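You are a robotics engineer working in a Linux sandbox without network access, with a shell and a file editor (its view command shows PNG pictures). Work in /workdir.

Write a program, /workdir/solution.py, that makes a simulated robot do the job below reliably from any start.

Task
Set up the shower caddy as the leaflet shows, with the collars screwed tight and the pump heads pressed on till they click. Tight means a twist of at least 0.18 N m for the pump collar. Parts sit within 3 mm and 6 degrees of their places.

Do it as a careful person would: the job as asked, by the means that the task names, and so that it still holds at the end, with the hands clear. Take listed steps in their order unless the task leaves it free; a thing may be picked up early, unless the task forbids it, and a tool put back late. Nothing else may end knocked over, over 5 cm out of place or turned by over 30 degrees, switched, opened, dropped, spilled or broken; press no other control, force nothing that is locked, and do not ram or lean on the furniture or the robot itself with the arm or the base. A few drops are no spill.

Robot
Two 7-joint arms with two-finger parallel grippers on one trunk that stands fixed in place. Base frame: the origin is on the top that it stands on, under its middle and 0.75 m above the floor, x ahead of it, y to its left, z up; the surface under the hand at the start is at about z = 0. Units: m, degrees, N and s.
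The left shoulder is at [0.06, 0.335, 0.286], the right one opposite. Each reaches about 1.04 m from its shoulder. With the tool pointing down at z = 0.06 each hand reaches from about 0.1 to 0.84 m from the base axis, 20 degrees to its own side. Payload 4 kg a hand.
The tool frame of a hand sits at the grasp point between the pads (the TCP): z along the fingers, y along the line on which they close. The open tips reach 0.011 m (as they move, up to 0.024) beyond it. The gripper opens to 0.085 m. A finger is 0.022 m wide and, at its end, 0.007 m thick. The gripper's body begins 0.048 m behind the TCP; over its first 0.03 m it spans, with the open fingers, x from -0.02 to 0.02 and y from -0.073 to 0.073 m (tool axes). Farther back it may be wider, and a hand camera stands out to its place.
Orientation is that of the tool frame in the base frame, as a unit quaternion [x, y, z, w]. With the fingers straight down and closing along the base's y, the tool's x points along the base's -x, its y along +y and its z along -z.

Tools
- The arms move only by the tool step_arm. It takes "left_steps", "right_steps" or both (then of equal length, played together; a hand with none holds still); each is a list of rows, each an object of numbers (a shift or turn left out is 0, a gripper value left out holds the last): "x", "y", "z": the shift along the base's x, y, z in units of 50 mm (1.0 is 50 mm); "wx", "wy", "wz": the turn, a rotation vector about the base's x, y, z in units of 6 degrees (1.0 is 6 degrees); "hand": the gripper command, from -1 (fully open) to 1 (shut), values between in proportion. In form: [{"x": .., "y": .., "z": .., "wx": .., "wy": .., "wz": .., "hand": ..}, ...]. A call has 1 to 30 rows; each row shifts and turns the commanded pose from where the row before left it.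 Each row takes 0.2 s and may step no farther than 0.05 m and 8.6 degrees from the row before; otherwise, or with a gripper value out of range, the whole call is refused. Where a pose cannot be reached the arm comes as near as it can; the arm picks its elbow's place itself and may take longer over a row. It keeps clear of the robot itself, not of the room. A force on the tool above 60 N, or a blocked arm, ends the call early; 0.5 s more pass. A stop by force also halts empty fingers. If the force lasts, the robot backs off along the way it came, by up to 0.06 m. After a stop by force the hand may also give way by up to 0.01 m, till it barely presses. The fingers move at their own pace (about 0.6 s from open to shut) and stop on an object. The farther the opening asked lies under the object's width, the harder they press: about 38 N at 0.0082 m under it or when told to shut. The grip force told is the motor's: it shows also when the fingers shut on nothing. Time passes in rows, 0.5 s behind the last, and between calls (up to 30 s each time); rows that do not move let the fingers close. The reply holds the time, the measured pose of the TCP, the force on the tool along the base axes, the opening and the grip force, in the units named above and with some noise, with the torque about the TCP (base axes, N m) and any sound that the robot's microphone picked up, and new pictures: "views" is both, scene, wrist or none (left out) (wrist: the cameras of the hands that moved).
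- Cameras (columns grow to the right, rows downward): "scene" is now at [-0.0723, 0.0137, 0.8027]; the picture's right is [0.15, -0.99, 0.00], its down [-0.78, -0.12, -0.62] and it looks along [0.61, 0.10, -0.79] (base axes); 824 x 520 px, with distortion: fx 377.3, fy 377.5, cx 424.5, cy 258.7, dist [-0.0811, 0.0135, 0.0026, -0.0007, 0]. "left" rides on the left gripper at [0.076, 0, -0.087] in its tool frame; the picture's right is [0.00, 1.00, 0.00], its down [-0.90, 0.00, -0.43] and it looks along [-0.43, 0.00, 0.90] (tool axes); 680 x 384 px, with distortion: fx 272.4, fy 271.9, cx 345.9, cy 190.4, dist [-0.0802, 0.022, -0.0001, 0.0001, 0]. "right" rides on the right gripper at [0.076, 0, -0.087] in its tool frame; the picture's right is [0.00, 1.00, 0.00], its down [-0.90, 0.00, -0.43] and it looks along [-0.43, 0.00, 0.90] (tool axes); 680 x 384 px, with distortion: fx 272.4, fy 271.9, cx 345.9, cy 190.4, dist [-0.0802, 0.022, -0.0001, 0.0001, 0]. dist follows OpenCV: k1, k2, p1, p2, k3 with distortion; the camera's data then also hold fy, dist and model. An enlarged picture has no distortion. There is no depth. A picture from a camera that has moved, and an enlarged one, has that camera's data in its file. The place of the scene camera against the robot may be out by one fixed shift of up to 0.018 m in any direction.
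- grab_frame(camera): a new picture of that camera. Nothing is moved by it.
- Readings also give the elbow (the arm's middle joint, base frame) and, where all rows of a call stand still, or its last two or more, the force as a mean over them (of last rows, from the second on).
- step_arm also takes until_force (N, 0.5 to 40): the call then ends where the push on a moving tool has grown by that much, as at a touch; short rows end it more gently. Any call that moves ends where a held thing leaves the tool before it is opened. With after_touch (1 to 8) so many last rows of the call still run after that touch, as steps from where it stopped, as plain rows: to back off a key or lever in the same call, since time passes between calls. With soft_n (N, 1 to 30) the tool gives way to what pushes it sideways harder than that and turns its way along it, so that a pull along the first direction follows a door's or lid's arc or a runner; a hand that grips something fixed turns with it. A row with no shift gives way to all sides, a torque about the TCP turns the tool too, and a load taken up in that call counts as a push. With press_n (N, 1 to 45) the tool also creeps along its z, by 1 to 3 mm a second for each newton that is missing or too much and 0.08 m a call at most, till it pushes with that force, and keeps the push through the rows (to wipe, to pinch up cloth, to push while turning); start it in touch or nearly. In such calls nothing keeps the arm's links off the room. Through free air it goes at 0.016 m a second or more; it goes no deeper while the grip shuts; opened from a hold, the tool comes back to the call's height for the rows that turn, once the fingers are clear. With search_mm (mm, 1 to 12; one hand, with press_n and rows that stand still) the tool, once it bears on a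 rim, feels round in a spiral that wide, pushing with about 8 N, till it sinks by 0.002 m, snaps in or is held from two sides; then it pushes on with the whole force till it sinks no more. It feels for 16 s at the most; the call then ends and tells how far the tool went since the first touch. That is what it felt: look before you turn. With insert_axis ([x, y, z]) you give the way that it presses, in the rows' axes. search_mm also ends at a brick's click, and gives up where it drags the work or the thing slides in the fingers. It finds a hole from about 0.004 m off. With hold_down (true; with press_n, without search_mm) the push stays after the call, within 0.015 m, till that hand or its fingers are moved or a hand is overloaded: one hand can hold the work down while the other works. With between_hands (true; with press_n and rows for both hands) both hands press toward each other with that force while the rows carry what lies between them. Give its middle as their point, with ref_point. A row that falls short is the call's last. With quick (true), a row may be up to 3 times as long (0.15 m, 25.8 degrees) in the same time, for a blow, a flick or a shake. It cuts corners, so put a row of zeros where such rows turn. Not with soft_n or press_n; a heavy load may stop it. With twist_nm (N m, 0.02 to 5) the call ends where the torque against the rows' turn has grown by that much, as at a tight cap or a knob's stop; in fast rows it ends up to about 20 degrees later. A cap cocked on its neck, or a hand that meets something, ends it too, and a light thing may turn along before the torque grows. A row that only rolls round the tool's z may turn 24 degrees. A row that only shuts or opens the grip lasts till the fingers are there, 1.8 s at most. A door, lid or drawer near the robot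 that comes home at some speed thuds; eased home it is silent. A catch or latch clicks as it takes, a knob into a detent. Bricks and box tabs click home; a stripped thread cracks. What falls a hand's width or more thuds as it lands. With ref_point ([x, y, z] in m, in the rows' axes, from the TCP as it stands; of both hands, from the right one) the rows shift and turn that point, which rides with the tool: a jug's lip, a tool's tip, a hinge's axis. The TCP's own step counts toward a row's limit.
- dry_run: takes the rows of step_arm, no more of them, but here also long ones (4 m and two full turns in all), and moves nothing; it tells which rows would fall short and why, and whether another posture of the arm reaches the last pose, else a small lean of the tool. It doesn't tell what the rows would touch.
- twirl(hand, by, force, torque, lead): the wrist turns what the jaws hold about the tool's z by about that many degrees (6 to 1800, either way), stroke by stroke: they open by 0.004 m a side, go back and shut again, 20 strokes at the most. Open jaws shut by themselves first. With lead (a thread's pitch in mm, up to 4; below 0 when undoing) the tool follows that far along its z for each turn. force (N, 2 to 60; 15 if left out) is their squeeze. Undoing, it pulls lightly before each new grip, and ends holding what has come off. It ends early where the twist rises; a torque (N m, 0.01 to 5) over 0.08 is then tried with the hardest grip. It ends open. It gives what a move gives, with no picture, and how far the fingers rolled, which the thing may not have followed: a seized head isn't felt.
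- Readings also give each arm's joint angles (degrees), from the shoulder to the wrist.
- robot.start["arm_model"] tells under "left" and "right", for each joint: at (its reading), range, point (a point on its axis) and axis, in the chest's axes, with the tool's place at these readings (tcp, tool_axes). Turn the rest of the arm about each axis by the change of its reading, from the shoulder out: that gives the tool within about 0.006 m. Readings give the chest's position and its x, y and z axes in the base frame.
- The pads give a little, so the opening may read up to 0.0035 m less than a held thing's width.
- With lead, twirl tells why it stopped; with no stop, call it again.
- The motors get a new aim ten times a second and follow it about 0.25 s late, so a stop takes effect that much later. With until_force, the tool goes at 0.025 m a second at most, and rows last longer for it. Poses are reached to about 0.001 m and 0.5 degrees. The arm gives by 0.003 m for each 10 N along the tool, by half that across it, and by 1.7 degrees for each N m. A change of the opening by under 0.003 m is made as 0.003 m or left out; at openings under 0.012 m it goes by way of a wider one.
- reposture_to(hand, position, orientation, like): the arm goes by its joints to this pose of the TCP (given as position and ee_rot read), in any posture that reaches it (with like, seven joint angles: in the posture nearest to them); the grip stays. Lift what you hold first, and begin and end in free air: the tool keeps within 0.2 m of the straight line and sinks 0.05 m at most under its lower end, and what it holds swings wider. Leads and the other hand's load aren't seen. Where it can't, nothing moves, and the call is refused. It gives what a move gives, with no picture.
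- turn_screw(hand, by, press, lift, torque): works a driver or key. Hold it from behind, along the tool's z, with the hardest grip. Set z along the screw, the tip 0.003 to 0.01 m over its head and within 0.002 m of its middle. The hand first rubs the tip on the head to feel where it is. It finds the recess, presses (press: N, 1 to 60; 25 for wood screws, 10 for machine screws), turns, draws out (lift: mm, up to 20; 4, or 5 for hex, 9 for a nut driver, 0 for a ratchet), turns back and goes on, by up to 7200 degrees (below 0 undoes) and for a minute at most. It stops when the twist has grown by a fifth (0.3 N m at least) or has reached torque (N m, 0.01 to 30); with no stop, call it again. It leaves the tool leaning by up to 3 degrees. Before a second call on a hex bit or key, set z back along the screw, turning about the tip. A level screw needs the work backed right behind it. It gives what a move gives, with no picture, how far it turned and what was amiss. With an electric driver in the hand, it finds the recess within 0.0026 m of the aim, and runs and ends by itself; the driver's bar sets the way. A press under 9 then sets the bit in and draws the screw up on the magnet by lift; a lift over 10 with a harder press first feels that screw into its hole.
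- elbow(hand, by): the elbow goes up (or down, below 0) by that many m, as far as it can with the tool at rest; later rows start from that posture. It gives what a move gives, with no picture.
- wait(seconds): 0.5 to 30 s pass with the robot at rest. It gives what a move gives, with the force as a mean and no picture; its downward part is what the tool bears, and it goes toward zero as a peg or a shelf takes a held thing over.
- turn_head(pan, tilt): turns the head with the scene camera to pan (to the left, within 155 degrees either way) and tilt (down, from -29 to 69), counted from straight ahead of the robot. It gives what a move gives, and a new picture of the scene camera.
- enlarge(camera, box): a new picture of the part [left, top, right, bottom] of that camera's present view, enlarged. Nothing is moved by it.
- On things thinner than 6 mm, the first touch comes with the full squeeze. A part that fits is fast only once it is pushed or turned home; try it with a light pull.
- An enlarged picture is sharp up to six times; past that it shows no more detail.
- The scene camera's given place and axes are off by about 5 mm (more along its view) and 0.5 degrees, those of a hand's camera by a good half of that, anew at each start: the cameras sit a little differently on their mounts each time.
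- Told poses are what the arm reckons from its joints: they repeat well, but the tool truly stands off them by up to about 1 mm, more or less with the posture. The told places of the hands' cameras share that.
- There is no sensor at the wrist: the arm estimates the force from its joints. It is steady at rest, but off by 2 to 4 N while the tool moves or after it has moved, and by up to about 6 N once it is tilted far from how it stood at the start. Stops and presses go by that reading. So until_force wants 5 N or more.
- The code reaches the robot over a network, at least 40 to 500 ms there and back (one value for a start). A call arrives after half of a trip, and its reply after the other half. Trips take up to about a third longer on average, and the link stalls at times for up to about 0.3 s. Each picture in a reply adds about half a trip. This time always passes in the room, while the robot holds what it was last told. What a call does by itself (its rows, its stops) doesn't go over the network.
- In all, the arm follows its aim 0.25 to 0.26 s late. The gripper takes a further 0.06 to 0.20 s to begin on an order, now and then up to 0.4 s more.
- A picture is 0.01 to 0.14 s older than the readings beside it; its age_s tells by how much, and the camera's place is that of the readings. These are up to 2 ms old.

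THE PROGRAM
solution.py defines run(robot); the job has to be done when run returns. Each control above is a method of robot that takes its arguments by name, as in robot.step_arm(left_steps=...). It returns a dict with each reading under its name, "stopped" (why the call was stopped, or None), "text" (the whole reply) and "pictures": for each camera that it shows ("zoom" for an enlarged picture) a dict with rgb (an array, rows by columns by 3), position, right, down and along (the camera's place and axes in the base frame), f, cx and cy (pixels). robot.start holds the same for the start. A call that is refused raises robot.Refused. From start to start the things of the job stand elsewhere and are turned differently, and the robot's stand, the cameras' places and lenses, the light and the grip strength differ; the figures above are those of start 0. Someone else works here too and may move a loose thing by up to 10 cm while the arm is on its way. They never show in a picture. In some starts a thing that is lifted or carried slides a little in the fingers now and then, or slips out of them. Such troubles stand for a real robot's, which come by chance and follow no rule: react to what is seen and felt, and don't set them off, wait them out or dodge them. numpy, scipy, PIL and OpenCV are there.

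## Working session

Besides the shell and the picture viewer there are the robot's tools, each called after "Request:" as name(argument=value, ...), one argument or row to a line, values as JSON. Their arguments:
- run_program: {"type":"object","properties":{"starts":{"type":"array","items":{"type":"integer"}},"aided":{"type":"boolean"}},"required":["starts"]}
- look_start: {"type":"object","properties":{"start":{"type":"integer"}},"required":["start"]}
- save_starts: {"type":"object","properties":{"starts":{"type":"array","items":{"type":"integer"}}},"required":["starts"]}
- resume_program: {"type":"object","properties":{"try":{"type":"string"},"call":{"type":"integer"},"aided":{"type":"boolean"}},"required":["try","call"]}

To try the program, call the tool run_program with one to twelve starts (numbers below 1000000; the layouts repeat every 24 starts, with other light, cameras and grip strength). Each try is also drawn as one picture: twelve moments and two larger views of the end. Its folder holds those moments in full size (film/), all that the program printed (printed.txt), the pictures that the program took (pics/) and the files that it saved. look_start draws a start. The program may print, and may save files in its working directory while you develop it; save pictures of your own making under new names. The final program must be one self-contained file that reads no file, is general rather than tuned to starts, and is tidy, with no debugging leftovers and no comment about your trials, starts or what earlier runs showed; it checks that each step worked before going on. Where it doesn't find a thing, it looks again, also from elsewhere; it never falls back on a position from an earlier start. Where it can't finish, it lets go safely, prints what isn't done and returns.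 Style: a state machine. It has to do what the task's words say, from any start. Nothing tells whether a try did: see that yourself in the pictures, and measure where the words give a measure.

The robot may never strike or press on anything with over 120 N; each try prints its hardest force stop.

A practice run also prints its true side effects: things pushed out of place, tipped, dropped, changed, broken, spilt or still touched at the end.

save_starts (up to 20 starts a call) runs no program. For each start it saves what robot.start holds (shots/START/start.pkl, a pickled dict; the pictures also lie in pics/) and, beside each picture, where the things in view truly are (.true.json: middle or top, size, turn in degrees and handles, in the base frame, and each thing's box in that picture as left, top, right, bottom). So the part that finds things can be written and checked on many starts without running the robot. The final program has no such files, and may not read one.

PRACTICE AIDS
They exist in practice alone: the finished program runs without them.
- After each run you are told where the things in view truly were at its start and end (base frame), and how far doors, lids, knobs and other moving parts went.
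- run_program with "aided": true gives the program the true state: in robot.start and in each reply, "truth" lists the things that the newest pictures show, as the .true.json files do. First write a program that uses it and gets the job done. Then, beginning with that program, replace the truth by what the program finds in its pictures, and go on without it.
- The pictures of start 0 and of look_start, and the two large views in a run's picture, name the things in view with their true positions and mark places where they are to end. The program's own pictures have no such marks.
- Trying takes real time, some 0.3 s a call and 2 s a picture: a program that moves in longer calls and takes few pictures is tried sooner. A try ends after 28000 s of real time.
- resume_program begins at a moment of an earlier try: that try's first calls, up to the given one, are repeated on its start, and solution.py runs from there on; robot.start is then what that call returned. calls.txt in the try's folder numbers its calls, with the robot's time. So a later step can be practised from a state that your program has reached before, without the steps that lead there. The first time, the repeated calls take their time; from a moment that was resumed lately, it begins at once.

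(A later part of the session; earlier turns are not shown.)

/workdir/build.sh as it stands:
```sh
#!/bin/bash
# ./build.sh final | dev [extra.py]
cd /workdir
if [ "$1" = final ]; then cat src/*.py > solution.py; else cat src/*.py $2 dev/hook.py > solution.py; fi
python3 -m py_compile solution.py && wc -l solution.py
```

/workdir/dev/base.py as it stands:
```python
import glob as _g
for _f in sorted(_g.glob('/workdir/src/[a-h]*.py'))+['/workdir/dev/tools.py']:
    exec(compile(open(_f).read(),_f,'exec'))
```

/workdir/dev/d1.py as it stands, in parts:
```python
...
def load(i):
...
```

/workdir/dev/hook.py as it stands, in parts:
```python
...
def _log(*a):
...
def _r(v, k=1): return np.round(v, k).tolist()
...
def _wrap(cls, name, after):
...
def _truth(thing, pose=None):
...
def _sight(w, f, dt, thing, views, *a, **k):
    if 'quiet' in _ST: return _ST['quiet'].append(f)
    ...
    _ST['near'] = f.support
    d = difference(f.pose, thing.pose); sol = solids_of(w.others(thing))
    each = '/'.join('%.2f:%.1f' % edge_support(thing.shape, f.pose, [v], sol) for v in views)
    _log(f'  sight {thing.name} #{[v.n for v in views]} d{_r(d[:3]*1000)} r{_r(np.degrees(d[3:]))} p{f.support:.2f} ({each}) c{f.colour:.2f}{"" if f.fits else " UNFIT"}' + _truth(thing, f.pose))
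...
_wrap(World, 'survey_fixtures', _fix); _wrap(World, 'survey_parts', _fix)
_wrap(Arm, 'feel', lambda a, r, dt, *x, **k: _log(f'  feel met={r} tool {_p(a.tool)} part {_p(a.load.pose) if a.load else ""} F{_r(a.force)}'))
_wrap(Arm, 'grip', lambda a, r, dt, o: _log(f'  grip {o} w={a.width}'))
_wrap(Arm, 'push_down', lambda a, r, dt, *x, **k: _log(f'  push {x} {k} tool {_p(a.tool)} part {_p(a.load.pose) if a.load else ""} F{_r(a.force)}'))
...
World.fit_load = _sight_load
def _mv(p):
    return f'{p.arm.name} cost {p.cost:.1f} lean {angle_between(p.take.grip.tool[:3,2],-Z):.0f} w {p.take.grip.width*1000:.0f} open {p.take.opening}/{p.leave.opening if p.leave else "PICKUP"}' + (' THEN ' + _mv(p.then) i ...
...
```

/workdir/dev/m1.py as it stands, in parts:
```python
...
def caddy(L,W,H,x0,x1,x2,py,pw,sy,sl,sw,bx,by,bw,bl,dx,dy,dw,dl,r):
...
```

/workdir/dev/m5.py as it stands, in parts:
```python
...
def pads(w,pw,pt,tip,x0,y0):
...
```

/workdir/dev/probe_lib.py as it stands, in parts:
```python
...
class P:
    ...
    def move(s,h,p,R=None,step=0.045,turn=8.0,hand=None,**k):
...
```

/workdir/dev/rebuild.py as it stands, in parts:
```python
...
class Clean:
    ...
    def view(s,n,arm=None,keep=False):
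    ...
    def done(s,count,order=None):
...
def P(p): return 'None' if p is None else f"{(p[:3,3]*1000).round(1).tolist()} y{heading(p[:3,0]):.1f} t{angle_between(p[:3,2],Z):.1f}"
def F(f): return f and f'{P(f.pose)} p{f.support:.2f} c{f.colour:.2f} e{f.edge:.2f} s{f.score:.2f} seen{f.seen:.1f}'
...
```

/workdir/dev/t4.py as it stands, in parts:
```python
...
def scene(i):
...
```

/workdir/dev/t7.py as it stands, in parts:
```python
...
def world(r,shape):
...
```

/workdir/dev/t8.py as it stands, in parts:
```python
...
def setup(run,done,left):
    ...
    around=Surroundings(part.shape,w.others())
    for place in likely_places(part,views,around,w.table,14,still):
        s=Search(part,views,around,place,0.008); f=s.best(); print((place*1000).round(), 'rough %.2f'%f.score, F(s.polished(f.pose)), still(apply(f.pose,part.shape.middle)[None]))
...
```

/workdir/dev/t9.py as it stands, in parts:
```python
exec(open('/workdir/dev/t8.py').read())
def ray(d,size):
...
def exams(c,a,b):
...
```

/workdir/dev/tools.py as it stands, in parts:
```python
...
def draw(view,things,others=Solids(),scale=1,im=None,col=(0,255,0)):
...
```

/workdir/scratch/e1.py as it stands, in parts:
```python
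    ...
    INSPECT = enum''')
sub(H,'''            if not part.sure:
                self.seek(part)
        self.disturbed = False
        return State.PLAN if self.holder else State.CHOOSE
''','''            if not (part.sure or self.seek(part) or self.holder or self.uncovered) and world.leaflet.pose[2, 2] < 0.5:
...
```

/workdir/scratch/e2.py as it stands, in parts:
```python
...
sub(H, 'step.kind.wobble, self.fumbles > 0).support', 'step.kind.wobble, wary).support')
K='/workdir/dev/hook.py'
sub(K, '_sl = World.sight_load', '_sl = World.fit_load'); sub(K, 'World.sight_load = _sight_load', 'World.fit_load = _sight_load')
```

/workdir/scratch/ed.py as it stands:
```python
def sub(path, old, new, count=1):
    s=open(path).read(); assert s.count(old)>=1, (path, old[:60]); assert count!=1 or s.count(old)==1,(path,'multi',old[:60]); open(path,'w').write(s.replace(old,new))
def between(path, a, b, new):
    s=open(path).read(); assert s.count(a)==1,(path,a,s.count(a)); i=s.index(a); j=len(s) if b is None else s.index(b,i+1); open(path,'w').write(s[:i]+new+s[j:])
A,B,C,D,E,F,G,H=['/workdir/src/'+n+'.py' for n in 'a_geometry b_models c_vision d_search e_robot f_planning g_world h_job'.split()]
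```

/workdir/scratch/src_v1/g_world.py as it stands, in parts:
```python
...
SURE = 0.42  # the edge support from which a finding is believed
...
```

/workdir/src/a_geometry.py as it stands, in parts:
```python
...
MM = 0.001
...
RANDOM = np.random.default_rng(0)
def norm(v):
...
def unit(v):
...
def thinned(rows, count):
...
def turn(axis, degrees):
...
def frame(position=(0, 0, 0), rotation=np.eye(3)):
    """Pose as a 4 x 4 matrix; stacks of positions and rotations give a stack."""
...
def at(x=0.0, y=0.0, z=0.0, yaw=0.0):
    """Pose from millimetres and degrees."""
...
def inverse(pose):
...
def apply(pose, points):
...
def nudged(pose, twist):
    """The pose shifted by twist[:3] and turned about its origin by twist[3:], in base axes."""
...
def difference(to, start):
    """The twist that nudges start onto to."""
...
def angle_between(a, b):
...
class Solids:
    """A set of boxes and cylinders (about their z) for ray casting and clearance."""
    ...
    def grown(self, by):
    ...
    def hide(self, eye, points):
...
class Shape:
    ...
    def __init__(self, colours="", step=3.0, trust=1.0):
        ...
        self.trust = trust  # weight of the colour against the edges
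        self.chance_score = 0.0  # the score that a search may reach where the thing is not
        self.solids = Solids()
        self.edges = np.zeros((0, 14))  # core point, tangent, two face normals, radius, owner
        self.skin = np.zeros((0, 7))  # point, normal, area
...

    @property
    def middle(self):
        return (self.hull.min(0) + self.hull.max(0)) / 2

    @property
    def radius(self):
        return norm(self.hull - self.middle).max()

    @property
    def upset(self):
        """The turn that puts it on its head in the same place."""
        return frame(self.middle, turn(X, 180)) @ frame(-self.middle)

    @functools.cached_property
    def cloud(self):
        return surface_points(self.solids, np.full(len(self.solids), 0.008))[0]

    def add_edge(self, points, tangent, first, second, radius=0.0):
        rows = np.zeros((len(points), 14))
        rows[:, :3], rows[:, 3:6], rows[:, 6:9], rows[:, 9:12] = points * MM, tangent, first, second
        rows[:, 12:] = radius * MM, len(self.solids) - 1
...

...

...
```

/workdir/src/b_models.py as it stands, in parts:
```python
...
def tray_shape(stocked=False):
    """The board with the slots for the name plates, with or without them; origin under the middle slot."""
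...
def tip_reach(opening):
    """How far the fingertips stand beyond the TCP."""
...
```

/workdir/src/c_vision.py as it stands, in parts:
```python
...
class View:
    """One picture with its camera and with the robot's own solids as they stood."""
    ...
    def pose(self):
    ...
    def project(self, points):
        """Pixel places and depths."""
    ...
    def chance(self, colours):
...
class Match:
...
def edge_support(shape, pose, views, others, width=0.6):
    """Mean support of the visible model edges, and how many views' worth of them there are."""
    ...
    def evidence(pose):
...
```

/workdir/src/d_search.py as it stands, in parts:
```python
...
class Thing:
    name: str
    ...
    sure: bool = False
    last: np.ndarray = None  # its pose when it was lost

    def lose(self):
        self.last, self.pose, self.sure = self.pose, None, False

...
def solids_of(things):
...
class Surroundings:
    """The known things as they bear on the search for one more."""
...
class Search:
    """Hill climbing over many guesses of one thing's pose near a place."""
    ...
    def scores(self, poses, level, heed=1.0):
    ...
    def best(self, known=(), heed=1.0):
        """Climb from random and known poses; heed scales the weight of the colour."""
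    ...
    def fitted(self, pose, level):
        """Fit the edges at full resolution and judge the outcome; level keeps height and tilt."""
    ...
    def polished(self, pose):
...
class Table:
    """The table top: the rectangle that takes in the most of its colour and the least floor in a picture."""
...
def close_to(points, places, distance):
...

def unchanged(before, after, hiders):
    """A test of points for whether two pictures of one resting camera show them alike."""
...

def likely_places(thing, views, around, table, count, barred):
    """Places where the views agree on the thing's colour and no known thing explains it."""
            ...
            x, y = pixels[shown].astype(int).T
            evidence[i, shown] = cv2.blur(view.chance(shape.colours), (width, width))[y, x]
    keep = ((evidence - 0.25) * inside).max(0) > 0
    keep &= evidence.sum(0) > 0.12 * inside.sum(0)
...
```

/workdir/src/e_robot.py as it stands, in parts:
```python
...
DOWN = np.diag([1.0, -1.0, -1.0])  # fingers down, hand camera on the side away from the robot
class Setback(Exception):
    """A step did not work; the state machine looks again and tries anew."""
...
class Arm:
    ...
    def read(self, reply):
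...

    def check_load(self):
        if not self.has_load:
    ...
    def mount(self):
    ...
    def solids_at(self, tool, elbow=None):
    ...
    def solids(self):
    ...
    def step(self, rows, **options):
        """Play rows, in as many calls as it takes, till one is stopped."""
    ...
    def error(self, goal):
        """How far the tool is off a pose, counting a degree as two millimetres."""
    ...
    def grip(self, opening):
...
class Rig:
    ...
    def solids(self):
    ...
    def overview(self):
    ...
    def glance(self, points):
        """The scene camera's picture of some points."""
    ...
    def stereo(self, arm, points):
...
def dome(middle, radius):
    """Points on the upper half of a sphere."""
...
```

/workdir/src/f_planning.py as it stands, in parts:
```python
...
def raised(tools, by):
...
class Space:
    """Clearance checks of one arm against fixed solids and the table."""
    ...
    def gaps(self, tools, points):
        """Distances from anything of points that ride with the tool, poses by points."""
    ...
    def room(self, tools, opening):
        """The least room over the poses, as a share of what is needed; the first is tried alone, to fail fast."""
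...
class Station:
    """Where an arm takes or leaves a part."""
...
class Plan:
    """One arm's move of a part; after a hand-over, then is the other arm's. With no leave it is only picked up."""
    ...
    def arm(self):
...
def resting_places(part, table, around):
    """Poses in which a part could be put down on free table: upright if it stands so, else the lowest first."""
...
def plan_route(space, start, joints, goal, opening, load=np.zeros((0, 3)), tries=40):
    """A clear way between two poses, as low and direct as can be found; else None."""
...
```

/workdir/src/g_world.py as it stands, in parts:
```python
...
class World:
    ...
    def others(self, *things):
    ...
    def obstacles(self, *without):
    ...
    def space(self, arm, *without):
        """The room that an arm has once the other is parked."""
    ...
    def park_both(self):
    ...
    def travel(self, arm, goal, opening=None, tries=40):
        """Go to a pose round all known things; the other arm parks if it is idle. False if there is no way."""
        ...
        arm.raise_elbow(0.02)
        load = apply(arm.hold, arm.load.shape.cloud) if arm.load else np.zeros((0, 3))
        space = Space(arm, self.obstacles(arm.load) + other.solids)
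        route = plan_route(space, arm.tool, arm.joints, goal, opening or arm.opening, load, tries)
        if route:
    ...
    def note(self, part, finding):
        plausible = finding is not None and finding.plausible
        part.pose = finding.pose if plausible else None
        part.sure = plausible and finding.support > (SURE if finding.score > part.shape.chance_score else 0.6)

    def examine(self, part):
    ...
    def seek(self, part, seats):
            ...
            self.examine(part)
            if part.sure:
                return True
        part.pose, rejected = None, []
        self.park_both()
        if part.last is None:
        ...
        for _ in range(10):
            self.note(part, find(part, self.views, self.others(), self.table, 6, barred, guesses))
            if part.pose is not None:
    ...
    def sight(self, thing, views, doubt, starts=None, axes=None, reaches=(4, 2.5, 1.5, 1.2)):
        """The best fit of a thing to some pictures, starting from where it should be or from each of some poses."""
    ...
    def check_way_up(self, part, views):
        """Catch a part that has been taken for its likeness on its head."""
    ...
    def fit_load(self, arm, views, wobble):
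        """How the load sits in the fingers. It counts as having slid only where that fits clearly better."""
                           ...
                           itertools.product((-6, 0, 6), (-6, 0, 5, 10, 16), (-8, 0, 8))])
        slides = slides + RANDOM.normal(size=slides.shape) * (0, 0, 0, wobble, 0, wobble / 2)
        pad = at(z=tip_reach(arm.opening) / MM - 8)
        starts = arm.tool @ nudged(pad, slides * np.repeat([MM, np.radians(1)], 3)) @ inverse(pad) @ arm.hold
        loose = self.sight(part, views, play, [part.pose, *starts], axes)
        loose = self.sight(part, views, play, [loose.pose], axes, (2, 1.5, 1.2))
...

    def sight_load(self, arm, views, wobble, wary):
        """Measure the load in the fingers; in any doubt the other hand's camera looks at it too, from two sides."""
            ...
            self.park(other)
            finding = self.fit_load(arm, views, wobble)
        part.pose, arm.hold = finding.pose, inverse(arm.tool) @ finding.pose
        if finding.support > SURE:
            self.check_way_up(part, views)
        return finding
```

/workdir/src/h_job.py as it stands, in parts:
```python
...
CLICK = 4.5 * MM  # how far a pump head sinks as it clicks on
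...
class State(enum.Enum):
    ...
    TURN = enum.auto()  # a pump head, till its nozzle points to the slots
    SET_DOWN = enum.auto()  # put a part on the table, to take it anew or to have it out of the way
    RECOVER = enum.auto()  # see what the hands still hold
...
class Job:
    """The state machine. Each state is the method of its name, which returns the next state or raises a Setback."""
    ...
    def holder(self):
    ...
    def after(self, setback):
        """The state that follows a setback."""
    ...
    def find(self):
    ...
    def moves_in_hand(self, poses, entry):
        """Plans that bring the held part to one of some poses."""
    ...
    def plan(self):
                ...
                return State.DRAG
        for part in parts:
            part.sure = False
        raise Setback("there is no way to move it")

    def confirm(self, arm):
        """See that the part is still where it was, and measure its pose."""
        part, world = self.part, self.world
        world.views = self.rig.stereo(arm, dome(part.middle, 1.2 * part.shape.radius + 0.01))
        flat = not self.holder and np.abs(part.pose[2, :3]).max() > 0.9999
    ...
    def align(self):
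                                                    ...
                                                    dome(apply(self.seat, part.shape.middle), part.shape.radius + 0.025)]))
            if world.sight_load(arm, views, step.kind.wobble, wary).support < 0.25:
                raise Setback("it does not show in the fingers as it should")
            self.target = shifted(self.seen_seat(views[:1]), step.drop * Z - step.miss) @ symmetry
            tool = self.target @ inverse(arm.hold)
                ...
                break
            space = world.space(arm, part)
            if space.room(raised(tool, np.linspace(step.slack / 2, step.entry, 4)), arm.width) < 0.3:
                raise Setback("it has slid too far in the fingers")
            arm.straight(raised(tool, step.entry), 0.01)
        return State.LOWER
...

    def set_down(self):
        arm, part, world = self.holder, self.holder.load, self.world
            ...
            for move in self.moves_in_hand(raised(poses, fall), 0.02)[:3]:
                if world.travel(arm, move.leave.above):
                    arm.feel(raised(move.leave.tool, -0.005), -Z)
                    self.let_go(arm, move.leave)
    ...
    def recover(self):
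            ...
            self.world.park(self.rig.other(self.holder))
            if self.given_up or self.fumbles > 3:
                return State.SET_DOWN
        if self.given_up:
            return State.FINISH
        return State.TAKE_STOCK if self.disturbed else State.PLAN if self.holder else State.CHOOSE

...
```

```bash
cd /workdir && cat > scratch/q3.py <<'EOF'
exec(open('/workdir/dev/rebuild.py').read())
c=Clean('039_start124'); w=c.w; job=c.job; c.done(2); L,R=c.rig.arms
part=[p for p in w.parts if p.name=='orange bottle'][0]; lying=part.pose.copy(); job.step=job.steps[2]
v=c.view(90,R); print('approach tool',P(R.tool)); rel=inverse(R.tool)@lying; print('part in tool at approach',(rel[:3,3]*1000).round(1),rel[:3,2].round(2))
for ns in ((98,99,102,107),(146,147,150,154)):
    vs=[c.view(ns[0],R),c.view(ns[1],keep=True),c.view(ns[2],L,True),c.view(ns[3],L,True)]
    bel=raised(job.seat,0.031); rel=inverse(R.tool)@bel; print('tool',P(R.tool),'believed',(rel[:3,3]*1000).round(1),rel[:3,2].round(2))
    around=Surroundings(part.shape,w.others(part)); pad=R.tool@at(z=12)
    starts=np.array([pad@frame((x*MM,0,z*MM),turn(Y,a))@inverse(pad)@bel for a in range(0,360,8) for x in (-10,0,10) for z in (-10,0,10,20)])
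    t=time.time(); s=Search(part,vs,around,pad[:3,3],0.6*part.shape.radius); sc=s.scores(starts,0); f=s.best(starts[np.argsort(-sc)[:50]]); f=s.fitted(f.pose,False)
    rel=inverse(R.tool)@f.pose; print(F(f),'actual',(rel[:3,3]*1000).round(1),rel[:3,2].round(2),time.time()-t)
    if ns[0]==98:
        ims=[]
        for v in vs:
            im=draw(v,[(part.shape,f.pose)]); im=draw(v,[(part.shape,bel)],im=im,col=(0,0,255)); ims.append(cv2.resize(im,(640,380)))
        cv2.imwrite('scratch/o.png',np.vstack([np.hstack(ims[:2]),np.hstack(ims[2:])]))
EOF
sed -n 12,20p dev/tools.py; python3 scratch/q3.py
```

```text
def draw(view,things,others=Solids(),scale=1,im=None,col=(0,255,0)):
    im=cv2.resize(view.rgb[...,::-1],None,fx=scale,fy=scale,interpolation=cv2.INTER_CUBIC) if im is None else im
    for shape,pose in things:
        m=match_edges(view,shape,pose,others,2*MM)
        if not m: continue
        sup=m.nearest(np.zeros(len(m.rows)),0.6*MM)[1]
        for p,s in zip((view.project(m.points)[0]+.5)*scale-.5,sup):
            cv2.circle(im,(int(p[0]*16),int(p[1]*16)),14,col if s>0.3 else (0,0,255),-1,cv2.LINE_AA,4)
    return im
approach tool [426.3, -676.8, 75.5] y-75.6 t141.0
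part in tool at approach [-65.4  -0.2 118. ] [ 0.78  0.01 -0.63]
tool [505.1, -68.8, 129.7] y-82.7 t128.2 believed [-65.7   0.4  63.2] [ 0.79 -0.01 -0.62]
[517.7, -157.6, 100.3] y-83.5 t55.9 p0.74 c0.57 e0.56 s1.15 seen1.4 actual [32.2 -0.4 88.7] [-0.07  0.01 -1.  ] 0.4589707851409912
tool [504.8, -70.4, 118.7] y-81.7 t123.1 believed [-62.6  -0.7  49.8] [ 0.84  0.   -0.55]
[517.9, -161.5, 98.1] y100.9 t60.8 p0.75 c0.67 e0.63 s1.28 seen1.2 actual [33.  -0.1 88.3] [-0.07  0.   -1.  ] 0.45907068252563477
```

View /workdir/scratch/o.png

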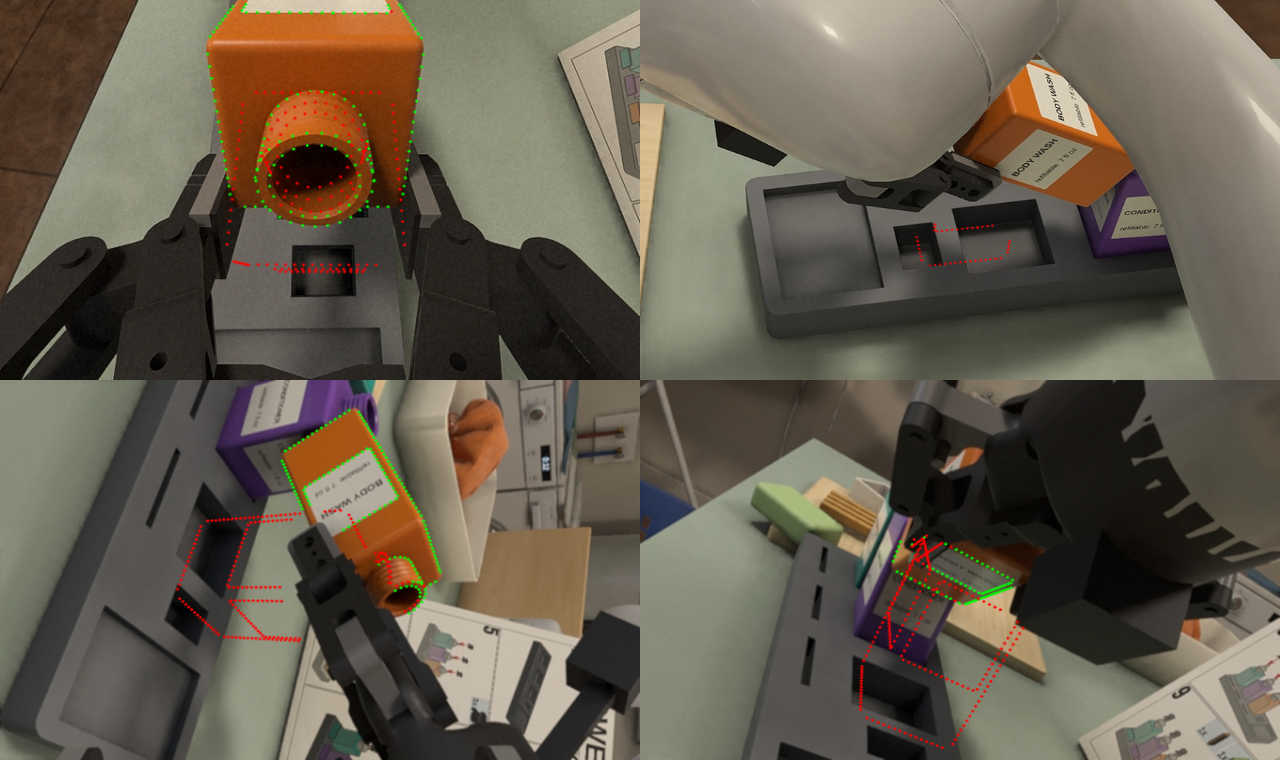

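```bash
cd /workdir && cat runs/0{24,29,30,31,34,37,38}_*/printed.txt | sed 's/.*: //' | sort | uniq -c | sort -rn | head -20; cat > scratch/q4.py <<'EOF'
exec(open('/workdir/scratch/q3.py').read().split("    if ns[0]==98")[0])
c.put(L,L.home); R.load=part; R.width=0.049; R.hold=inverse(R.tool)@bel; part.pose=bel; true=inverse(R.tool)@f.pose
w.tub.pose=w.tub.pose
for poses in resting_places(part,w.table,w.obstacles(part)):
    ms=job.moves_in_hand(poses,0.02)[:3]; print(P(poses[0]),len(ms))
    for m in ms:
        sp=Space(R,w.obstacles(part)+L.solids); r=plan_route(sp,R.tool,R.joints,m.leave.above,R.opening,apply(R.hold,part.shape.cloud))
        if r:
            T=np.concatenate([np.array(l) for l in r.legs]); rk=Space(R,w.rack.solids)
            print('  goal',P(m.leave.above),'legs',[len(l) for l in r.legs],'true load gap',(rk.gaps(T,apply(true,part.shape.cloud)).min(1)*1000).round().tolist()); break
    if ms and r: break
EOF
python3 scratch/q4.py | tail -4; python3 dev/shots.py 039_start125 294 325 4 400
```

```text
     42 the caddy is set up
     30 there is no way to move it
     22 the tub is not to be seen
     19 there is no way to it from where the arms stood
     17 it is off the middle
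     15 the held thing left the tool; the commanded pose is now the measured one
     14 it does not sit in its place
      8 it is not where it was
      8 it can't be taken out again, but does not seem to sit quite right
      6 the fingers met something on the way
      5 the part that it goes on is not in its place
      4 the tray is not to be seen
      4 it does not go in
      3 it had to be put down
      3 collar, head, head, head, teal plate, purple plate, orange plate, dish, grid, soap, brush
      2 teal bottle, purple bottle, orange bottle, tube, tube, tube, collar, collar, collar, head, head, head, teal plate, purple plate, orange plate, dish, grid, soap, brush
      2 it is not to be found
      2 it had to be slid along
      1 there is no way to carry it
      1 the fingers missed it
[260.0, -340.0, 0.0] y0.0 t0.0 0
[220.0, -340.0, 0.0] y0.0 t0.0 0
[260.0, 340.0, 0.0] y0.0 t0.0 2
  goal [260.6, 332.4, 99.6] y90.8 t123.0 legs [4, 27, 5] true load gap [91.0, 121.0, 152.0, 167.0, 164.0, 158.0, 150.0, 143.0, 137.0, 132.0, 127.0, 124.0, 121.0, 120.0, 20.0, 3.0, 4.0, 4.0, 3.0, 5.0, 10.0, 16.0, 25.0, 38.0, 132.0, 138.0, 144.0, 151.0, 159.0, 165.0, 167.0, 154.0, 129.0, 94.0, 69.0, 57.0]
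```

View /workdir/scratch/o.png

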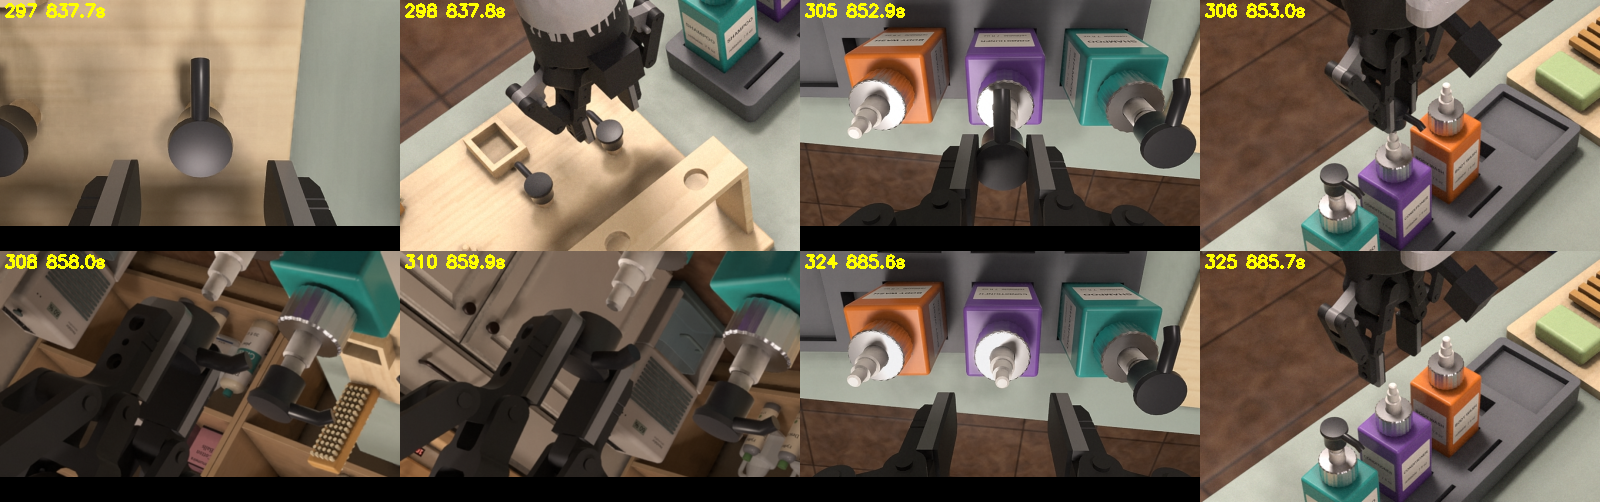

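```bash
cd /workdir && sed -n 276,325p runs/039_start125/calls.txt | awk '{printf "%s:%s:%s ", $1,$2,substr($4,1,4)}' | fold -w 200; echo; cat > scratch/q5.py <<'EOF'
exec(open('/workdir/dev/t8.py').read())
c,part=setup('039_start125',10,1); w=c.w; job=c.job; L,R=c.rig.arms; job.step=job.steps[10]
part.shape.colours=frozenset(('black','chrome'))
for n in (297,305,324):
    c.view(n,L); print(n,P(L.tool))
print('seat',P(job.seat))
L.width=0.0225
vs=[c.view(305,L),c.view(306,keep=True),c.view(308,R,True),c.view(310,R,True)]
bel=raised(job.seat,0.0145+CLICK); L.load=part; L.hold=inverse(L.tool)@bel; part.pose=bel; print('hold',P(L.hold))
sol=solids_of(w.others(part))
for k in range(3):
  for V in (vs[:2],vs):
    f=w.fit_load(L,V,6); d=difference(inverse(L.tool)@f.pose,L.hold); print(len(V),F(f),(d[:3]*1000).round(1),np.degrees(d[3:]).round(1),['%.2f:%.1f'%edge_support(part.shape,f.pose,[v],sol) for v in V])
ims=[]
for v in vs:
    x,y=v.project(part.middle[None])[0][0]; sc=3 ; im=draw(v,[(part.shape,f.pose)]+[(t.shape,t.pose) for t in w.placed if t.name=='tube'],scale=sc); r=int(0.035*v.focal[0]/norm(v.eye-part.middle)*sc)
    im=cv2.copyMakeBorder(im,r,r,r,r,0)[int(y*sc):int(y*sc)+2*r,int(x*sc):int(x*sc)+2*r]; ims.append(cv2.resize((255*(im/255.)**.7).astype(np.uint8),(400,400),interpolation=cv2.INTER_AREA))
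cv2.imwrite('scratch/o.png',np.hstack(ims))
EOF
python3 scratch/q5.py
```

```text
276:801.1:step 277:802.5:step 278:804.2:step 279:805.8:elbo 280:807.6:step 281:813.0:step 282:814.0:step 283:814.0:enla 284:814.2:enla 285:817.0:step 286:818.6:step 287:820.2:step 288:821.8:step 289:8
24.1:step 290:825.5:step 291:826.9:step 292:826.9:enla 293:827.0:enla 294:831.8:step 295:834.5:repo 296:837.5:step 297:837.7:enla 298:837.8:enla 299:841.0:step 300:842.6:step 301:844.4:step 302:846.3:
step 303:851.6:step 304:852.8:step 305:852.9:enla 306:853.0:enla 307:857.9:step 308:858.0:enla 309:859.8:step 310:859.9:enla 311:863.5:step 312:867.8:step 313:869.5:step 314:871.0:step 315:872.6:step 
316:874.2:step 317:875.7:step 318:877.3:step 319:878.9:step 320:880.4:step 321:882.8:step 322:884.1:step 323:885.5:step 324:885.6:enla 325:885.7:enla 
297 [382.2, 168.9, 82.1] y43.9 t179.6
305 [545.5, 28.8, 191.4] y-129.1 t179.3
324 [544.7, 31.0, 198.5] y-129.1 t179.7
seat [544.7, 30.1, 144.6] y-129.3 t0.0
hold [-0.2, 1.6, 27.8] y0.2 t179.3
2 [542.1, 27.6, 166.7] y-129.2 t3.7 p0.68 c-0.25 e0.36 s-0.03 seen2.1 [ 3.6  0.4 -3.1] [-3.3 -1.7 -0.1] ['0.61:1.2', '0.70:0.9']
4 [544.8, 29.7, 162.8] y-129.2 t0.5 p0.63 c-0.20 e0.34 s0.34 seen4.4 [ 0.2 -0.4  0.8] [-0.  -0.5 -0.1] ['0.71:1.2', '0.37:0.9', '0.63:1.1', '0.63:1.2']
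2 [542.1, 27.5, 167.1] y-128.4 t3.9 p0.66 c-0.26 e0.34 s-0.08 seen2.1 [ 3.7  0.3 -3.5] [-1.9 -3.4 -0.9] ['0.63:1.2', '0.65:1.0']
4 [544.8, 29.7, 162.8] y-129.2 t0.5 p0.63 c-0.20 e0.34 s0.36 seen4.4 [ 0.2 -0.4  0.8] [-0.  -0.5 -0.1] ['0.71:1.2', '0.37:0.9', '0.63:1.1', '0.63:1.2']
2 [542.1, 27.5, 166.8] y-128.9 t3.6 p0.67 c-0.25 e0.35 s-0.05 seen2.1 [ 3.6  0.3 -3.2] [-2.8 -2.2 -0.4] ['0.60:1.2', '0.70:0.9']
4 [544.8, 29.7, 162.8] y-129.2 t0.5 p0.63 c-0.21 e0.34 s0.34 seen4.4 [ 0.2 -0.4  0.8] [-0.  -0.5 -0.1] ['0.71:1.2', '0.37:0.9', '0.63:1.1', '0.63:1.2']
```

View /workdir/scratch/o.png

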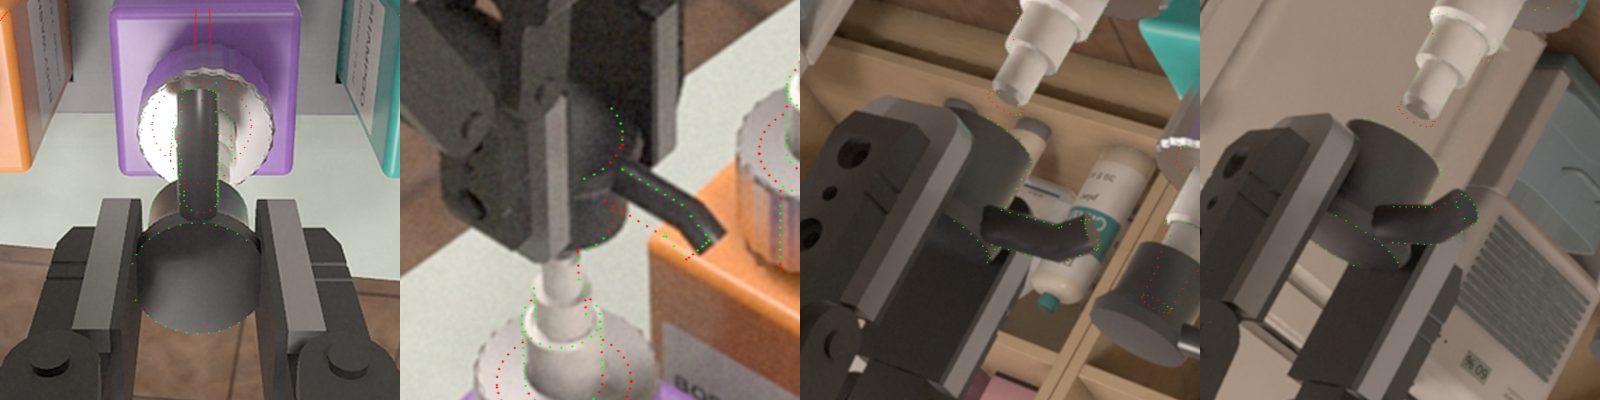

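```bash
cd /workdir && python3 - <<'EOF'
import sys; sys.path.insert(0,'scratch')
from ed import *
sub(A,'''        self.chance_score = 0.0  # the score that a search may reach where the thing is not
''','''        self.chance_score = 0.0  # the score that a search may reach where the thing is not
        self.shady = "jet" in self.colours  # any shade has its colour, so it has to stand out from what is round it
''')
sub(D,'''            evidence[i, shown] = cv2.blur(view.chance(shape.colours), (width, width))[y, x]
''','''            near, wide = (cv2.blur(view.chance(shape.colours), (n * width, n * width))[y, x] for n in (1, 4))
            evidence[i, shown] = np.maximum(near - 2 * shape.shady * np.maximum(wide - 0.15, 0), 0)
''')
EOF
sed -n 166,178p src/a_geometry.py; sed -i 's/w.table,14,still/w.table,6,still/' dev/t8.py; python3 dev/t8.py
```

```text
class Shape:
    """A rigid model built in millimetres: solids, edge samples and coloured surface samples."""

    def __init__(self, colours="", step=3.0, trust=1.0):
        self.colours, self.step = frozenset(colours.split()), step
        self.trust = trust  # weight of the colour against the edges
        self.chance_score = 0.0  # the score that a search may reach where the thing is not
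        self.shady = "jet" in self.colours  # any shade has its colour, so it has to stand out from what is round it
        self.solids = Solids()
        self.edges = np.zeros((0, 14))  # core point, tangent, two face normals, radius, owner
        self.skin = np.zeros((0, 7))  # point, normal, area
        self.marks = np.zeros((0, 6))  # point and normal of print that tells which way is up
[511. -24.  12.] rough 2.91 [521.7, -21.7, 19.4] y176.7 t180.0 p0.66 c0.80 e0.52 s2.94 seen2.9 [False]
[485. -24.  48.] rough 2.65 [515.6, -21.8, 27.3] y141.6 t70.9 p0.74 c0.74 e0.55 s2.69 seen2.8 [False]
[ 645. -101.   30.] rough 2.02 [632.4, -99.1, 22.9] y-115.3 t30.8 p0.44 c0.74 e0.38 s2.01 seen2.1 [False]
[511. -82. 172.] rough 1.50 [510.8, -83.2, 148.3] y-114.4 t73.0 p0.36 c0.53 e0.18 s1.50 seen2.9 [False]
[ 626. -101.   48.] rough 1.92 [622.6, -95.1, 33.6] y-102.1 t33.1 p0.42 c0.72 e0.37 s1.86 seen2.0 [False]
[530. -88. 154.] rough 1.72 [527.2, -85.9, 143.5] y-97.6 t126.2 p0.39 c0.70 e0.25 s1.65 seen2.4 [False]

[626. -63.  42.] rough 1.30 [615.8, -60.2, 45.3] y-19.9 t62.6 p0.63 c0.50 e0.49 s1.26 seen0.9 [False]
[357. -31.  30.] rough 1.54 [376.4, -31.6, 4.3] y-47.0 t27.1 p0.44 c0.29 e0.43 s1.47 seen1.8 [False]
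[460. 117.  30.] rough 1.82 [454.5, 95.7, 17.1] y57.6 t17.4 p0.32 c0.75 e0.19 s1.80 seen2.7 [False]
[440. 110.  48.] rough 1.85 [452.5, 97.3, 35.9] y87.4 t57.1 p0.29 c0.73 e0.13 s1.70 seen3.0 [False]
[575. -11.  60.] rough 1.33 [578.3, -13.8, 50.6] y-179.0 t13.0 p0.47 c0.62 e0.28 s1.19 seen1.7 [False]
[607. -56.  60.] rough 1.11 [588.7, -43.7, 19.3] y140.0 t65.0 p0.40 c0.38 e0.28 s0.86 seen1.5 [False]
```

```bash
cd /workdir && cat > scratch/q6.py <<'EOF'
exec(open('/workdir/dev/t9.py').read())
c,part=setup('039_start125',11,1); w=c.w; around=Surroundings(part.shape,w.others()); ims=[]
for m,ns in exams(c,339,1729):
    if norm(m-(0.38,-0.03,0.01))<0.05:
        vs=[c.view(n) for n in ns]
        for k in range(3):
            s=Search(part,vs,around,m,0.008)
            f=max((s.polished(s.best(heed=h).pose) for h in (1,1,0.4,0.1)),key=lambda f:f.merit)
            print(ns,(m*1000).round(),F(f),flush=True)
        ims+=[cv2.resize(draw(v,[(part.shape,f.pose)]),(450,260)) for v in vs[:3]]
if ims: cv2.imwrite('scratch/o.png',np.vstack([np.hstack(ims[i:i+3]) for i in range(0,len(ims),3)]))
EOF
cat > scratch/q7.py <<'EOF'
exec(open('/workdir/dev/t8.py').read())
def mv(p): return f'{p.arm.name} cost {p.cost:.1f} lean {angle_between(p.take.grip.tool[:3,2],-Z):.0f} w {p.take.grip.width*1000:.0f} open {p.take.opening}/{p.leave.opening if p.leave else "PICKUP"}' + (' THEN ' + mv(p.then) if p.then else '')
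for run,left in (('039_start123',2),('039_start125',1)):
    c,part=setup(run,11,left); job=c.job; job.step=job.steps[11]; part.pose=pickle.load(open(f'scratch/true_{run}.pkl','rb')); part.sure=True
    t=time.time()
    try: s=job.plan(); print(run,s,job.move and mv(job.move),round(time.time()-t))
    except Setback as e: print(run,e)
EOF
python3 scratch/q6.py & python3 scratch/q7.py; wait
```

```text
039_start123 State.DRAG None 14
039_start125 State.APPROACH left cost 2.5 lean 180 w 6 open 0.022/0.018 THEN right cost 2.5 lean 21 w 24 open 0.036/0.04 7
```

```bash
cd /workdir && python3 - <<'EOF'
import sys; sys.path.insert(0,'scratch')
from ed import *
# --- search for a lost part
sub(D,'''    last: np.ndarray = None  # its pose when it was lost
''','''    last: np.ndarray = None  # its pose when it was lost
    scene: View = None  # the table as it was when a hand last came for it
''')
between(D,'def unchanged(before','def likely_places','''def unchanged(before, after):
    """A test of points for whether two pictures of one resting camera show them alike, and no solids hide them."""
    logs = [np.log(cv2.GaussianBlur(view.rgb.astype(np.float32), (0, 0), 1) + 15) for view in (before, after)]
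    change = cv2.dilate(np.abs(logs[0] - logs[1]).max(2), np.ones((5, 5)))

    def test(points, hiders):
        x, y = np.clip(after.project(points)[0], 0, after.size - 1).astype(int).T
        still, hiders = change[y, x] < 0.1, hiders + before.robot + after.robot
        still[still] = ~hiders.hide(after.eye, (points + 0.015 * unit(after.eye - points))[still])
        return still
    return test


''')
between(G,'        part.pose, rejected = None, []\n','            self.note(part, find(part, self.views, self.others(), self.table, 6, barred','''        part.pose, rejected, hiders = None, [], Solids()
        self.park_both()
        if part.last is None:
            hints, guesses, stills = [self.rack.middle, self.tray.middle], [], []
        else:
            hints, guesses, now = [part.last[:3, 3] * (1, 1, 0)], [part.last, *seats], self.rig.overview()
            stills = [unchanged(before, now) for before in (self.first_view, part.scene) if before]
        self.views += [self.rig.glance(dome(hint, 0.2)) for hint in hints]

        def barred(points):
            return np.any([close_to(points, rejected, 0.02), *(still(points, hiders) for still in stills)], 0)

        for attempt in range(10):
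            if attempt == 2:  # it is not in the scene camera's plain view
                hiders = solids_of(self.others())
''')
sub(G,'''        part.sure = plausible and finding.support > (SURE if finding.score > part.shape.chance_score else 0.6)
''','''        part.sure = plausible and (finding.support * min(finding.seen / 0.85, 1)
                                   > (SURE if finding.score > part.shape.chance_score else 0.6))
''')
sub(H,'''        part, world = self.part, self.world
        world.views = self.rig.stereo(arm,''','''        part, world, scene = self.part, self.world, self.rig.overview()
        world.views = self.rig.stereo(arm,''')
sub(H,'''            part.pose = finding.pose
            world.check_way_up(part, world.views)
''','''            part.pose, part.scene = finding.pose, scene
            scene.robot += part.solids.grown(0.02)
            world.check_way_up(part, world.views)
''')
sub(H,'''        for part in parts:
            part.sure = False
        raise Setback("there is no way to move it")''','''        for part in parts:
            part.lose()
        raise Setback("there is no way to move it")''')
# --- a load that has turned in the fingers
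sub(E,'''    def check_load(self):''','''    @property
    def pad(self):
        """The middle of the pads' ends, in the tool frame."""
        return at(z=tip_reach(self.opening) / MM - 8)

    def slid(self, slides):
        """The load's poses in the tool frame after some slides between the pads (mm, degrees)."""
        return nudged(self.pad, np.array(slides) * np.repeat([MM, np.radians(1)], 3)) @ inverse(self.pad) @ self.hold

    @property
    def load_points(self):
        """The load's points in the tool frame; if its pose is in doubt, all that it may reach by turning."""
        if not self.load:
            return np.zeros((0, 3))
        if self.load.sure:
            return apply(self.hold, self.load.shape.cloud)
        holds = self.slid([(0, 0, 0, 0, tilt, 0) for tilt in range(-180, 180, 15)])
        return apply(holds, thinned(self.load.shape.cloud, 120)).reshape(-1, 3)

    def check_load(self):''')
sub(G,'''        load = apply(arm.hold, arm.load.shape.cloud) if arm.load else np.zeros((0, 3))
''','')
sub(G,'opening or arm.opening, load, tries)','opening or arm.opening, arm.load_points, tries)')
sub(G,'''        slides = slides + RANDOM.normal(size=slides.shape) * (0, 0, 0, wobble, 0, wobble / 2)
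        pad = at(z=tip_reach(arm.opening) / MM - 8)
        starts = arm.tool @ nudged(pad, slides * np.repeat([MM, np.radians(1)], 3)) @ inverse(pad) @ arm.hold
''','''        starts = arm.tool @ arm.slid(slides + RANDOM.normal(size=slides.shape) * (0, 0, 0, wobble, 0, wobble / 2))
''')
sub(G,'''    def sight_load(self, arm, views, wobble, wary):''','''    def search_load(self, arm, views):
        """The best finding of a load that may have turned any way round between the pads."""
        part = arm.load
        search = Search(part, views, Surroundings(part.shape, self.others(part)), (arm.tool @ arm.pad)[:3, 3],
                        0.6 * part.shape.radius)
        starts = arm.tool @ arm.slid([(x, 0, z, 0, tilt, 0) for x, z, tilt in
                                      itertools.product((-10, 0, 10), (-10, 0, 10, 20), range(-180, 180, 8))])
        pose = search.best(starts[np.argsort(-search.scores(starts, 0))[:50]]).pose
        return self.sight(replace(part, pose=pose), views, (3, 3, 3, 5, 5, 5))

    def sight_load(self, arm, views, wobble, wary):''')
EOF
grep -n "def others" -A2 src/g_world.py; grep -n "def grown" -A3 src/a_geometry.py; grep -n "^def thinned" -A3 src/a_geometry.py; grep -n "^def nudged" -A6 src/a_geometry.py
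```

```text
29:    def others(self, *things):
30-        return [thing for thing in self.fixtures + self.parts if thing.pose is not None and thing not in things]
31-
125:    def grown(self, by):
126-        return Solids(self.poses, np.maximum(self.halves + by, 1e-5), self.rounds)
127-
128-    def only(self, keep):
34:def thinned(rows, count):
35-    return rows[RANDOM.permutation(len(rows))[:count]].astype(np.float32)
36-
37-
77:def nudged(pose, twist):
78-    """The pose shifted by twist[:3] and turned about its origin by twist[3:], in base axes."""
79-    return frame(pose[..., :3, 3] + twist[..., :3], rotation_of(twist[..., 3:]) @ pose[..., :3, :3])
80-
81-
82-def difference(to, start):
83-    """The twist that nudges start onto to."""
```

```bash
cd /workdir && python3 - <<'EOF'
import sys; sys.path.insert(0,'scratch')
from ed import *
sub(G,'''        pose = search.best(starts[np.argsort(-search.scores(starts, 0))[:50]]).pose
        return self.sight(replace(part, pose=pose), views, (3, 3, 3, 5, 5, 5))
''','''        return search.fitted(search.best(starts[np.argsort(-search.scores(starts, 0))[:50]]).pose, False)
''')
sub(G,'''            finding = self.fit_load(arm, views, wobble)
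        part.pose, arm.hold = finding.pose, inverse(arm.tool) @ finding.pose
''','''            finding = self.fit_load(arm, views, wobble)
        if finding.support < SURE:
            turned = self.search_load(arm, views)
            finding = turned if turned.fits and turned.support > finding.support + 0.15 else finding
        part.sure = finding.support > 0.25
        if part.sure:
            part.pose, arm.hold = finding.pose, inverse(arm.tool) @ finding.pose
''')
sub(G,'''            self.check_way_up(part, views)
        return finding
''','''            self.check_way_up(part, views)
''')
sub(H,'''            if world.sight_load(arm, views, step.kind.wobble, wary).support < 0.25:
                raise Setback("it does not show in the fingers as it should")
''','''            world.sight_load(arm, views, step.kind.wobble, wary)
''')
sub(G,'''        if part.sure:
            part.pose, arm.hold = finding.pose, inverse(arm.tool) @ finding.pose
''','''        if not part.sure:
            raise Setback("it does not show in the fingers as it should")
        part.pose, arm.hold = finding.pose, inverse(arm.tool) @ finding.pose
''')
sub(H,'''            space = world.space(arm, part)
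            if space.room(raised(tool, np.linspace(step.slack / 2, step.entry, 4)), arm.width) < 0.3:
                raise Setback("it has slid too far in the fingers")
''','''            way = raised(tool, np.linspace(step.slack / 2, step.entry, 4))
            if arm.error(way[-1]) > 0.06 or world.space(arm, part).room(way, arm.width) < 0.3:
                raise Setback("it has slid too far in the fingers")
''')
sub(H,'''                if world.travel(arm, move.leave.above):
''','''                if world.travel(arm, raised(move.leave.above, 0 if part.sure else 2 * part.shape.radius)):
''')
sub(H,'''            if self.given_up or self.fumbles > 3:
                return State.SET_DOWN
''','''            if self.given_up or self.fumbles > 3:
                return State.SET_DOWN
            if not self.holder.load.sure:
                return State.HOLD_UP
''')
sub(H,'''    def set_down(self):''','''    def hold_up(self):
        arm, part = self.holder, self.holder.load
        self.world.travel(arm, raised(arm.tool, 0.04))
        views = self.rig.stereo(arm, dome(part.middle, 2 * part.shape.radius))
        self.world.sight_load(arm, views, self.kinds[part.name].wobble, True)
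        return State.RECOVER

    def set_down(self):''')
sub(H,'''    SET_DOWN = enum.auto()''','''    HOLD_UP = enum.auto()  # look again, higher up, at a part whose pose in the fingers is in doubt
    SET_DOWN = enum.auto()''')
EOF
cat > dev/resume2.py <<'EOF'


import pickle as _pk, json as _js
def _pic(path):
    d = _js.load(open(path + '.json')); d['rgb'] = cv2.imread(path + '.png')[..., ::-1].copy(); return d
_CASE = {}
def _restore(s):
    name, w = _CASE['run'], s.world
    r = s.rig.robot.wait(seconds=0.5)
    for a in s.rig.arms: a.read(r)
    things, cams, sides = _pk.load(open(f'/workdir/scratch/state_{name}.pkl', 'rb'))
    for t, (p, u) in zip(w.fixtures + w.parts, things): t.pose, t.sure = p, u
    for c, (m, t) in zip([s.rig.scene] + [a.camera for a in s.rig.arms], cams): c.mount[:] = m; c.table = t
    w.tray.shape = tray_shape(); w.unknown = Solids(); w.table = Table.__new__(Table); w.table.sides = sides; s.surveyed = True
    first = sorted(__import__('glob').glob(f'/workdir/runs/{name}/pics/0[01]?_scene.png'))[1]
    w.first_view = View(_pic(first[:-4]), s.rig.scene, sum((a.solids_at(a.home) for a in s.rig.arms), s.rig.feet) + solids_of(w.parts))
    s.rig.overview(); heads = [p for p in w.parts if p.name == 'head']; pegs = [p.pose for p in heads]
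    for st in s.steps[:_CASE['done']]:
        st.part = [p for p in s.loose_parts if p.name == st.kind.name][0]; w.placed.append(st.part)
        st.part.pose = w.caddy.pose @ st.seat; st.fast = bool(st.fastening); st.done = st.part.sure = True
    s.step = s.steps[_CASE['done']]; s.part = part = [p for p in s.loose_parts if p.name == s.step.kind.name][0]
    if 'peg' in _CASE: heads[2].pose = pegs[_CASE['peg']]
    del s.steps[_CASE['until']:]; s.inspect = lambda: State.FINISH
    arm = s.rig.arms[_CASE['arm']]
    if _CASE.get('lost'):
        arm.load, arm.hold, arm.held_width = part, at(z=28) @ frame(rotation=DOWN), 0.0225; part.pose = arm.tool @ arm.hold
        return State.RECOVER
    goals = raised(s.seat, s.step.drop) @ s.step.kind.symmetries
    grip, goal = min(((g, goal) for g in s.step.kind.grips for goal in goals), key=lambda x: arm.error(raised(x[1] @ x[0].tool, s.step.entry)))
    arm.load, arm.hold, arm.held_width = part, inverse(grip.tool), arm.width; part.pose = arm.tool @ arm.hold
    leave = Station(0, arm, grip, goal @ grip.tool, round(grip.width + 0.016, 3), grip.depth + 0.008, s.step.entry)
    s.move = Plan(0, part, grip.tool, leave, leave)
    return State.ALIGN
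_init = Job.__init__
def _ji(s, robot):
    cases = eval(open('/workdir/scratch/cases.txt').read())
    _CASE.update(min(cases, key=lambda c: abs(c['t'] - robot.start['t']))); name = _CASE['run']
    robot.start = _pk.load(open(f'/workdir/shots/{int(name.split("start")[1]) % 24}/start.pkl', 'rb')); _init(s, robot)
    for a in s.rig.arms: a.lens = View(_pic(f'/workdir/runs/{name}/pics/000_{a.name}'), a.camera)
Job.__init__ = _ji
Job.survey = _restore
EOF
sed -n 306,314p runs/039_start123/calls.txt | tr '\n' ';'; cat > scratch/cases.txt <<'EOF'
[dict(run='039_start125',t=852.8,done=10,until=12,arm=0,peg=1),
 dict(run='039_start123',t=913,done=10,until=12,arm=0,peg=2,lost=1),
 dict(run='039_start124',t=265,done=2,until=3,arm=1)]
EOF
python3 - <<'EOF'
import sys; sys.path.insert(0,'/workdir/scratch')
from ed import *
sub('/workdir/dev/hook.py','''F{_r(a.force)}'))
_sl =''','''F{_r(a.force)} M{_r(a.moment,2)} w{a.width}' + (_truth(a.load) if a.load else '')))
_sl =''')
sub('/workdir/dev/hook.py','''def _mv(p):''','''_wrap(World, 'search_load', lambda w, f, dt, arm, views: _log(f'  turned? p{f.support:.2f} c{f.colour:.2f} {_r(np.degrees(difference(inverse(arm.tool) @ f.pose, arm.hold)[3:]))}'))
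def _mv(p):''')
EOF
./build.sh dev dev/resume2.py; cat runs/039_start124/pics/000_left.json
```

```text
306 902.7 s enlarge;307 906.3 s step_arm;308 907.9 s step_arm;309 909.8 s step_arm;310 911.8 s step_arm;311 915.1 s step_arm;312 916.2 s step_arm;313 920.0 s step_arm;314 920.2 s enlarge;3079 solution.py
{"position": [0.2879, 0.0913, 0.4599], "right": [-0.0008, 1.0, -0.0], "down": [0.9028, 0.0008, 0.43], "along": [0.43, 0.0003, -0.9028], "f": 272.4, "cx": 345.9, "cy": 190.4, "fy": 271.9, "dist": [-0.0802, 0.022, -0.0001, 0.0001, 0], "model": "radial", "age_s": 0.031}
```

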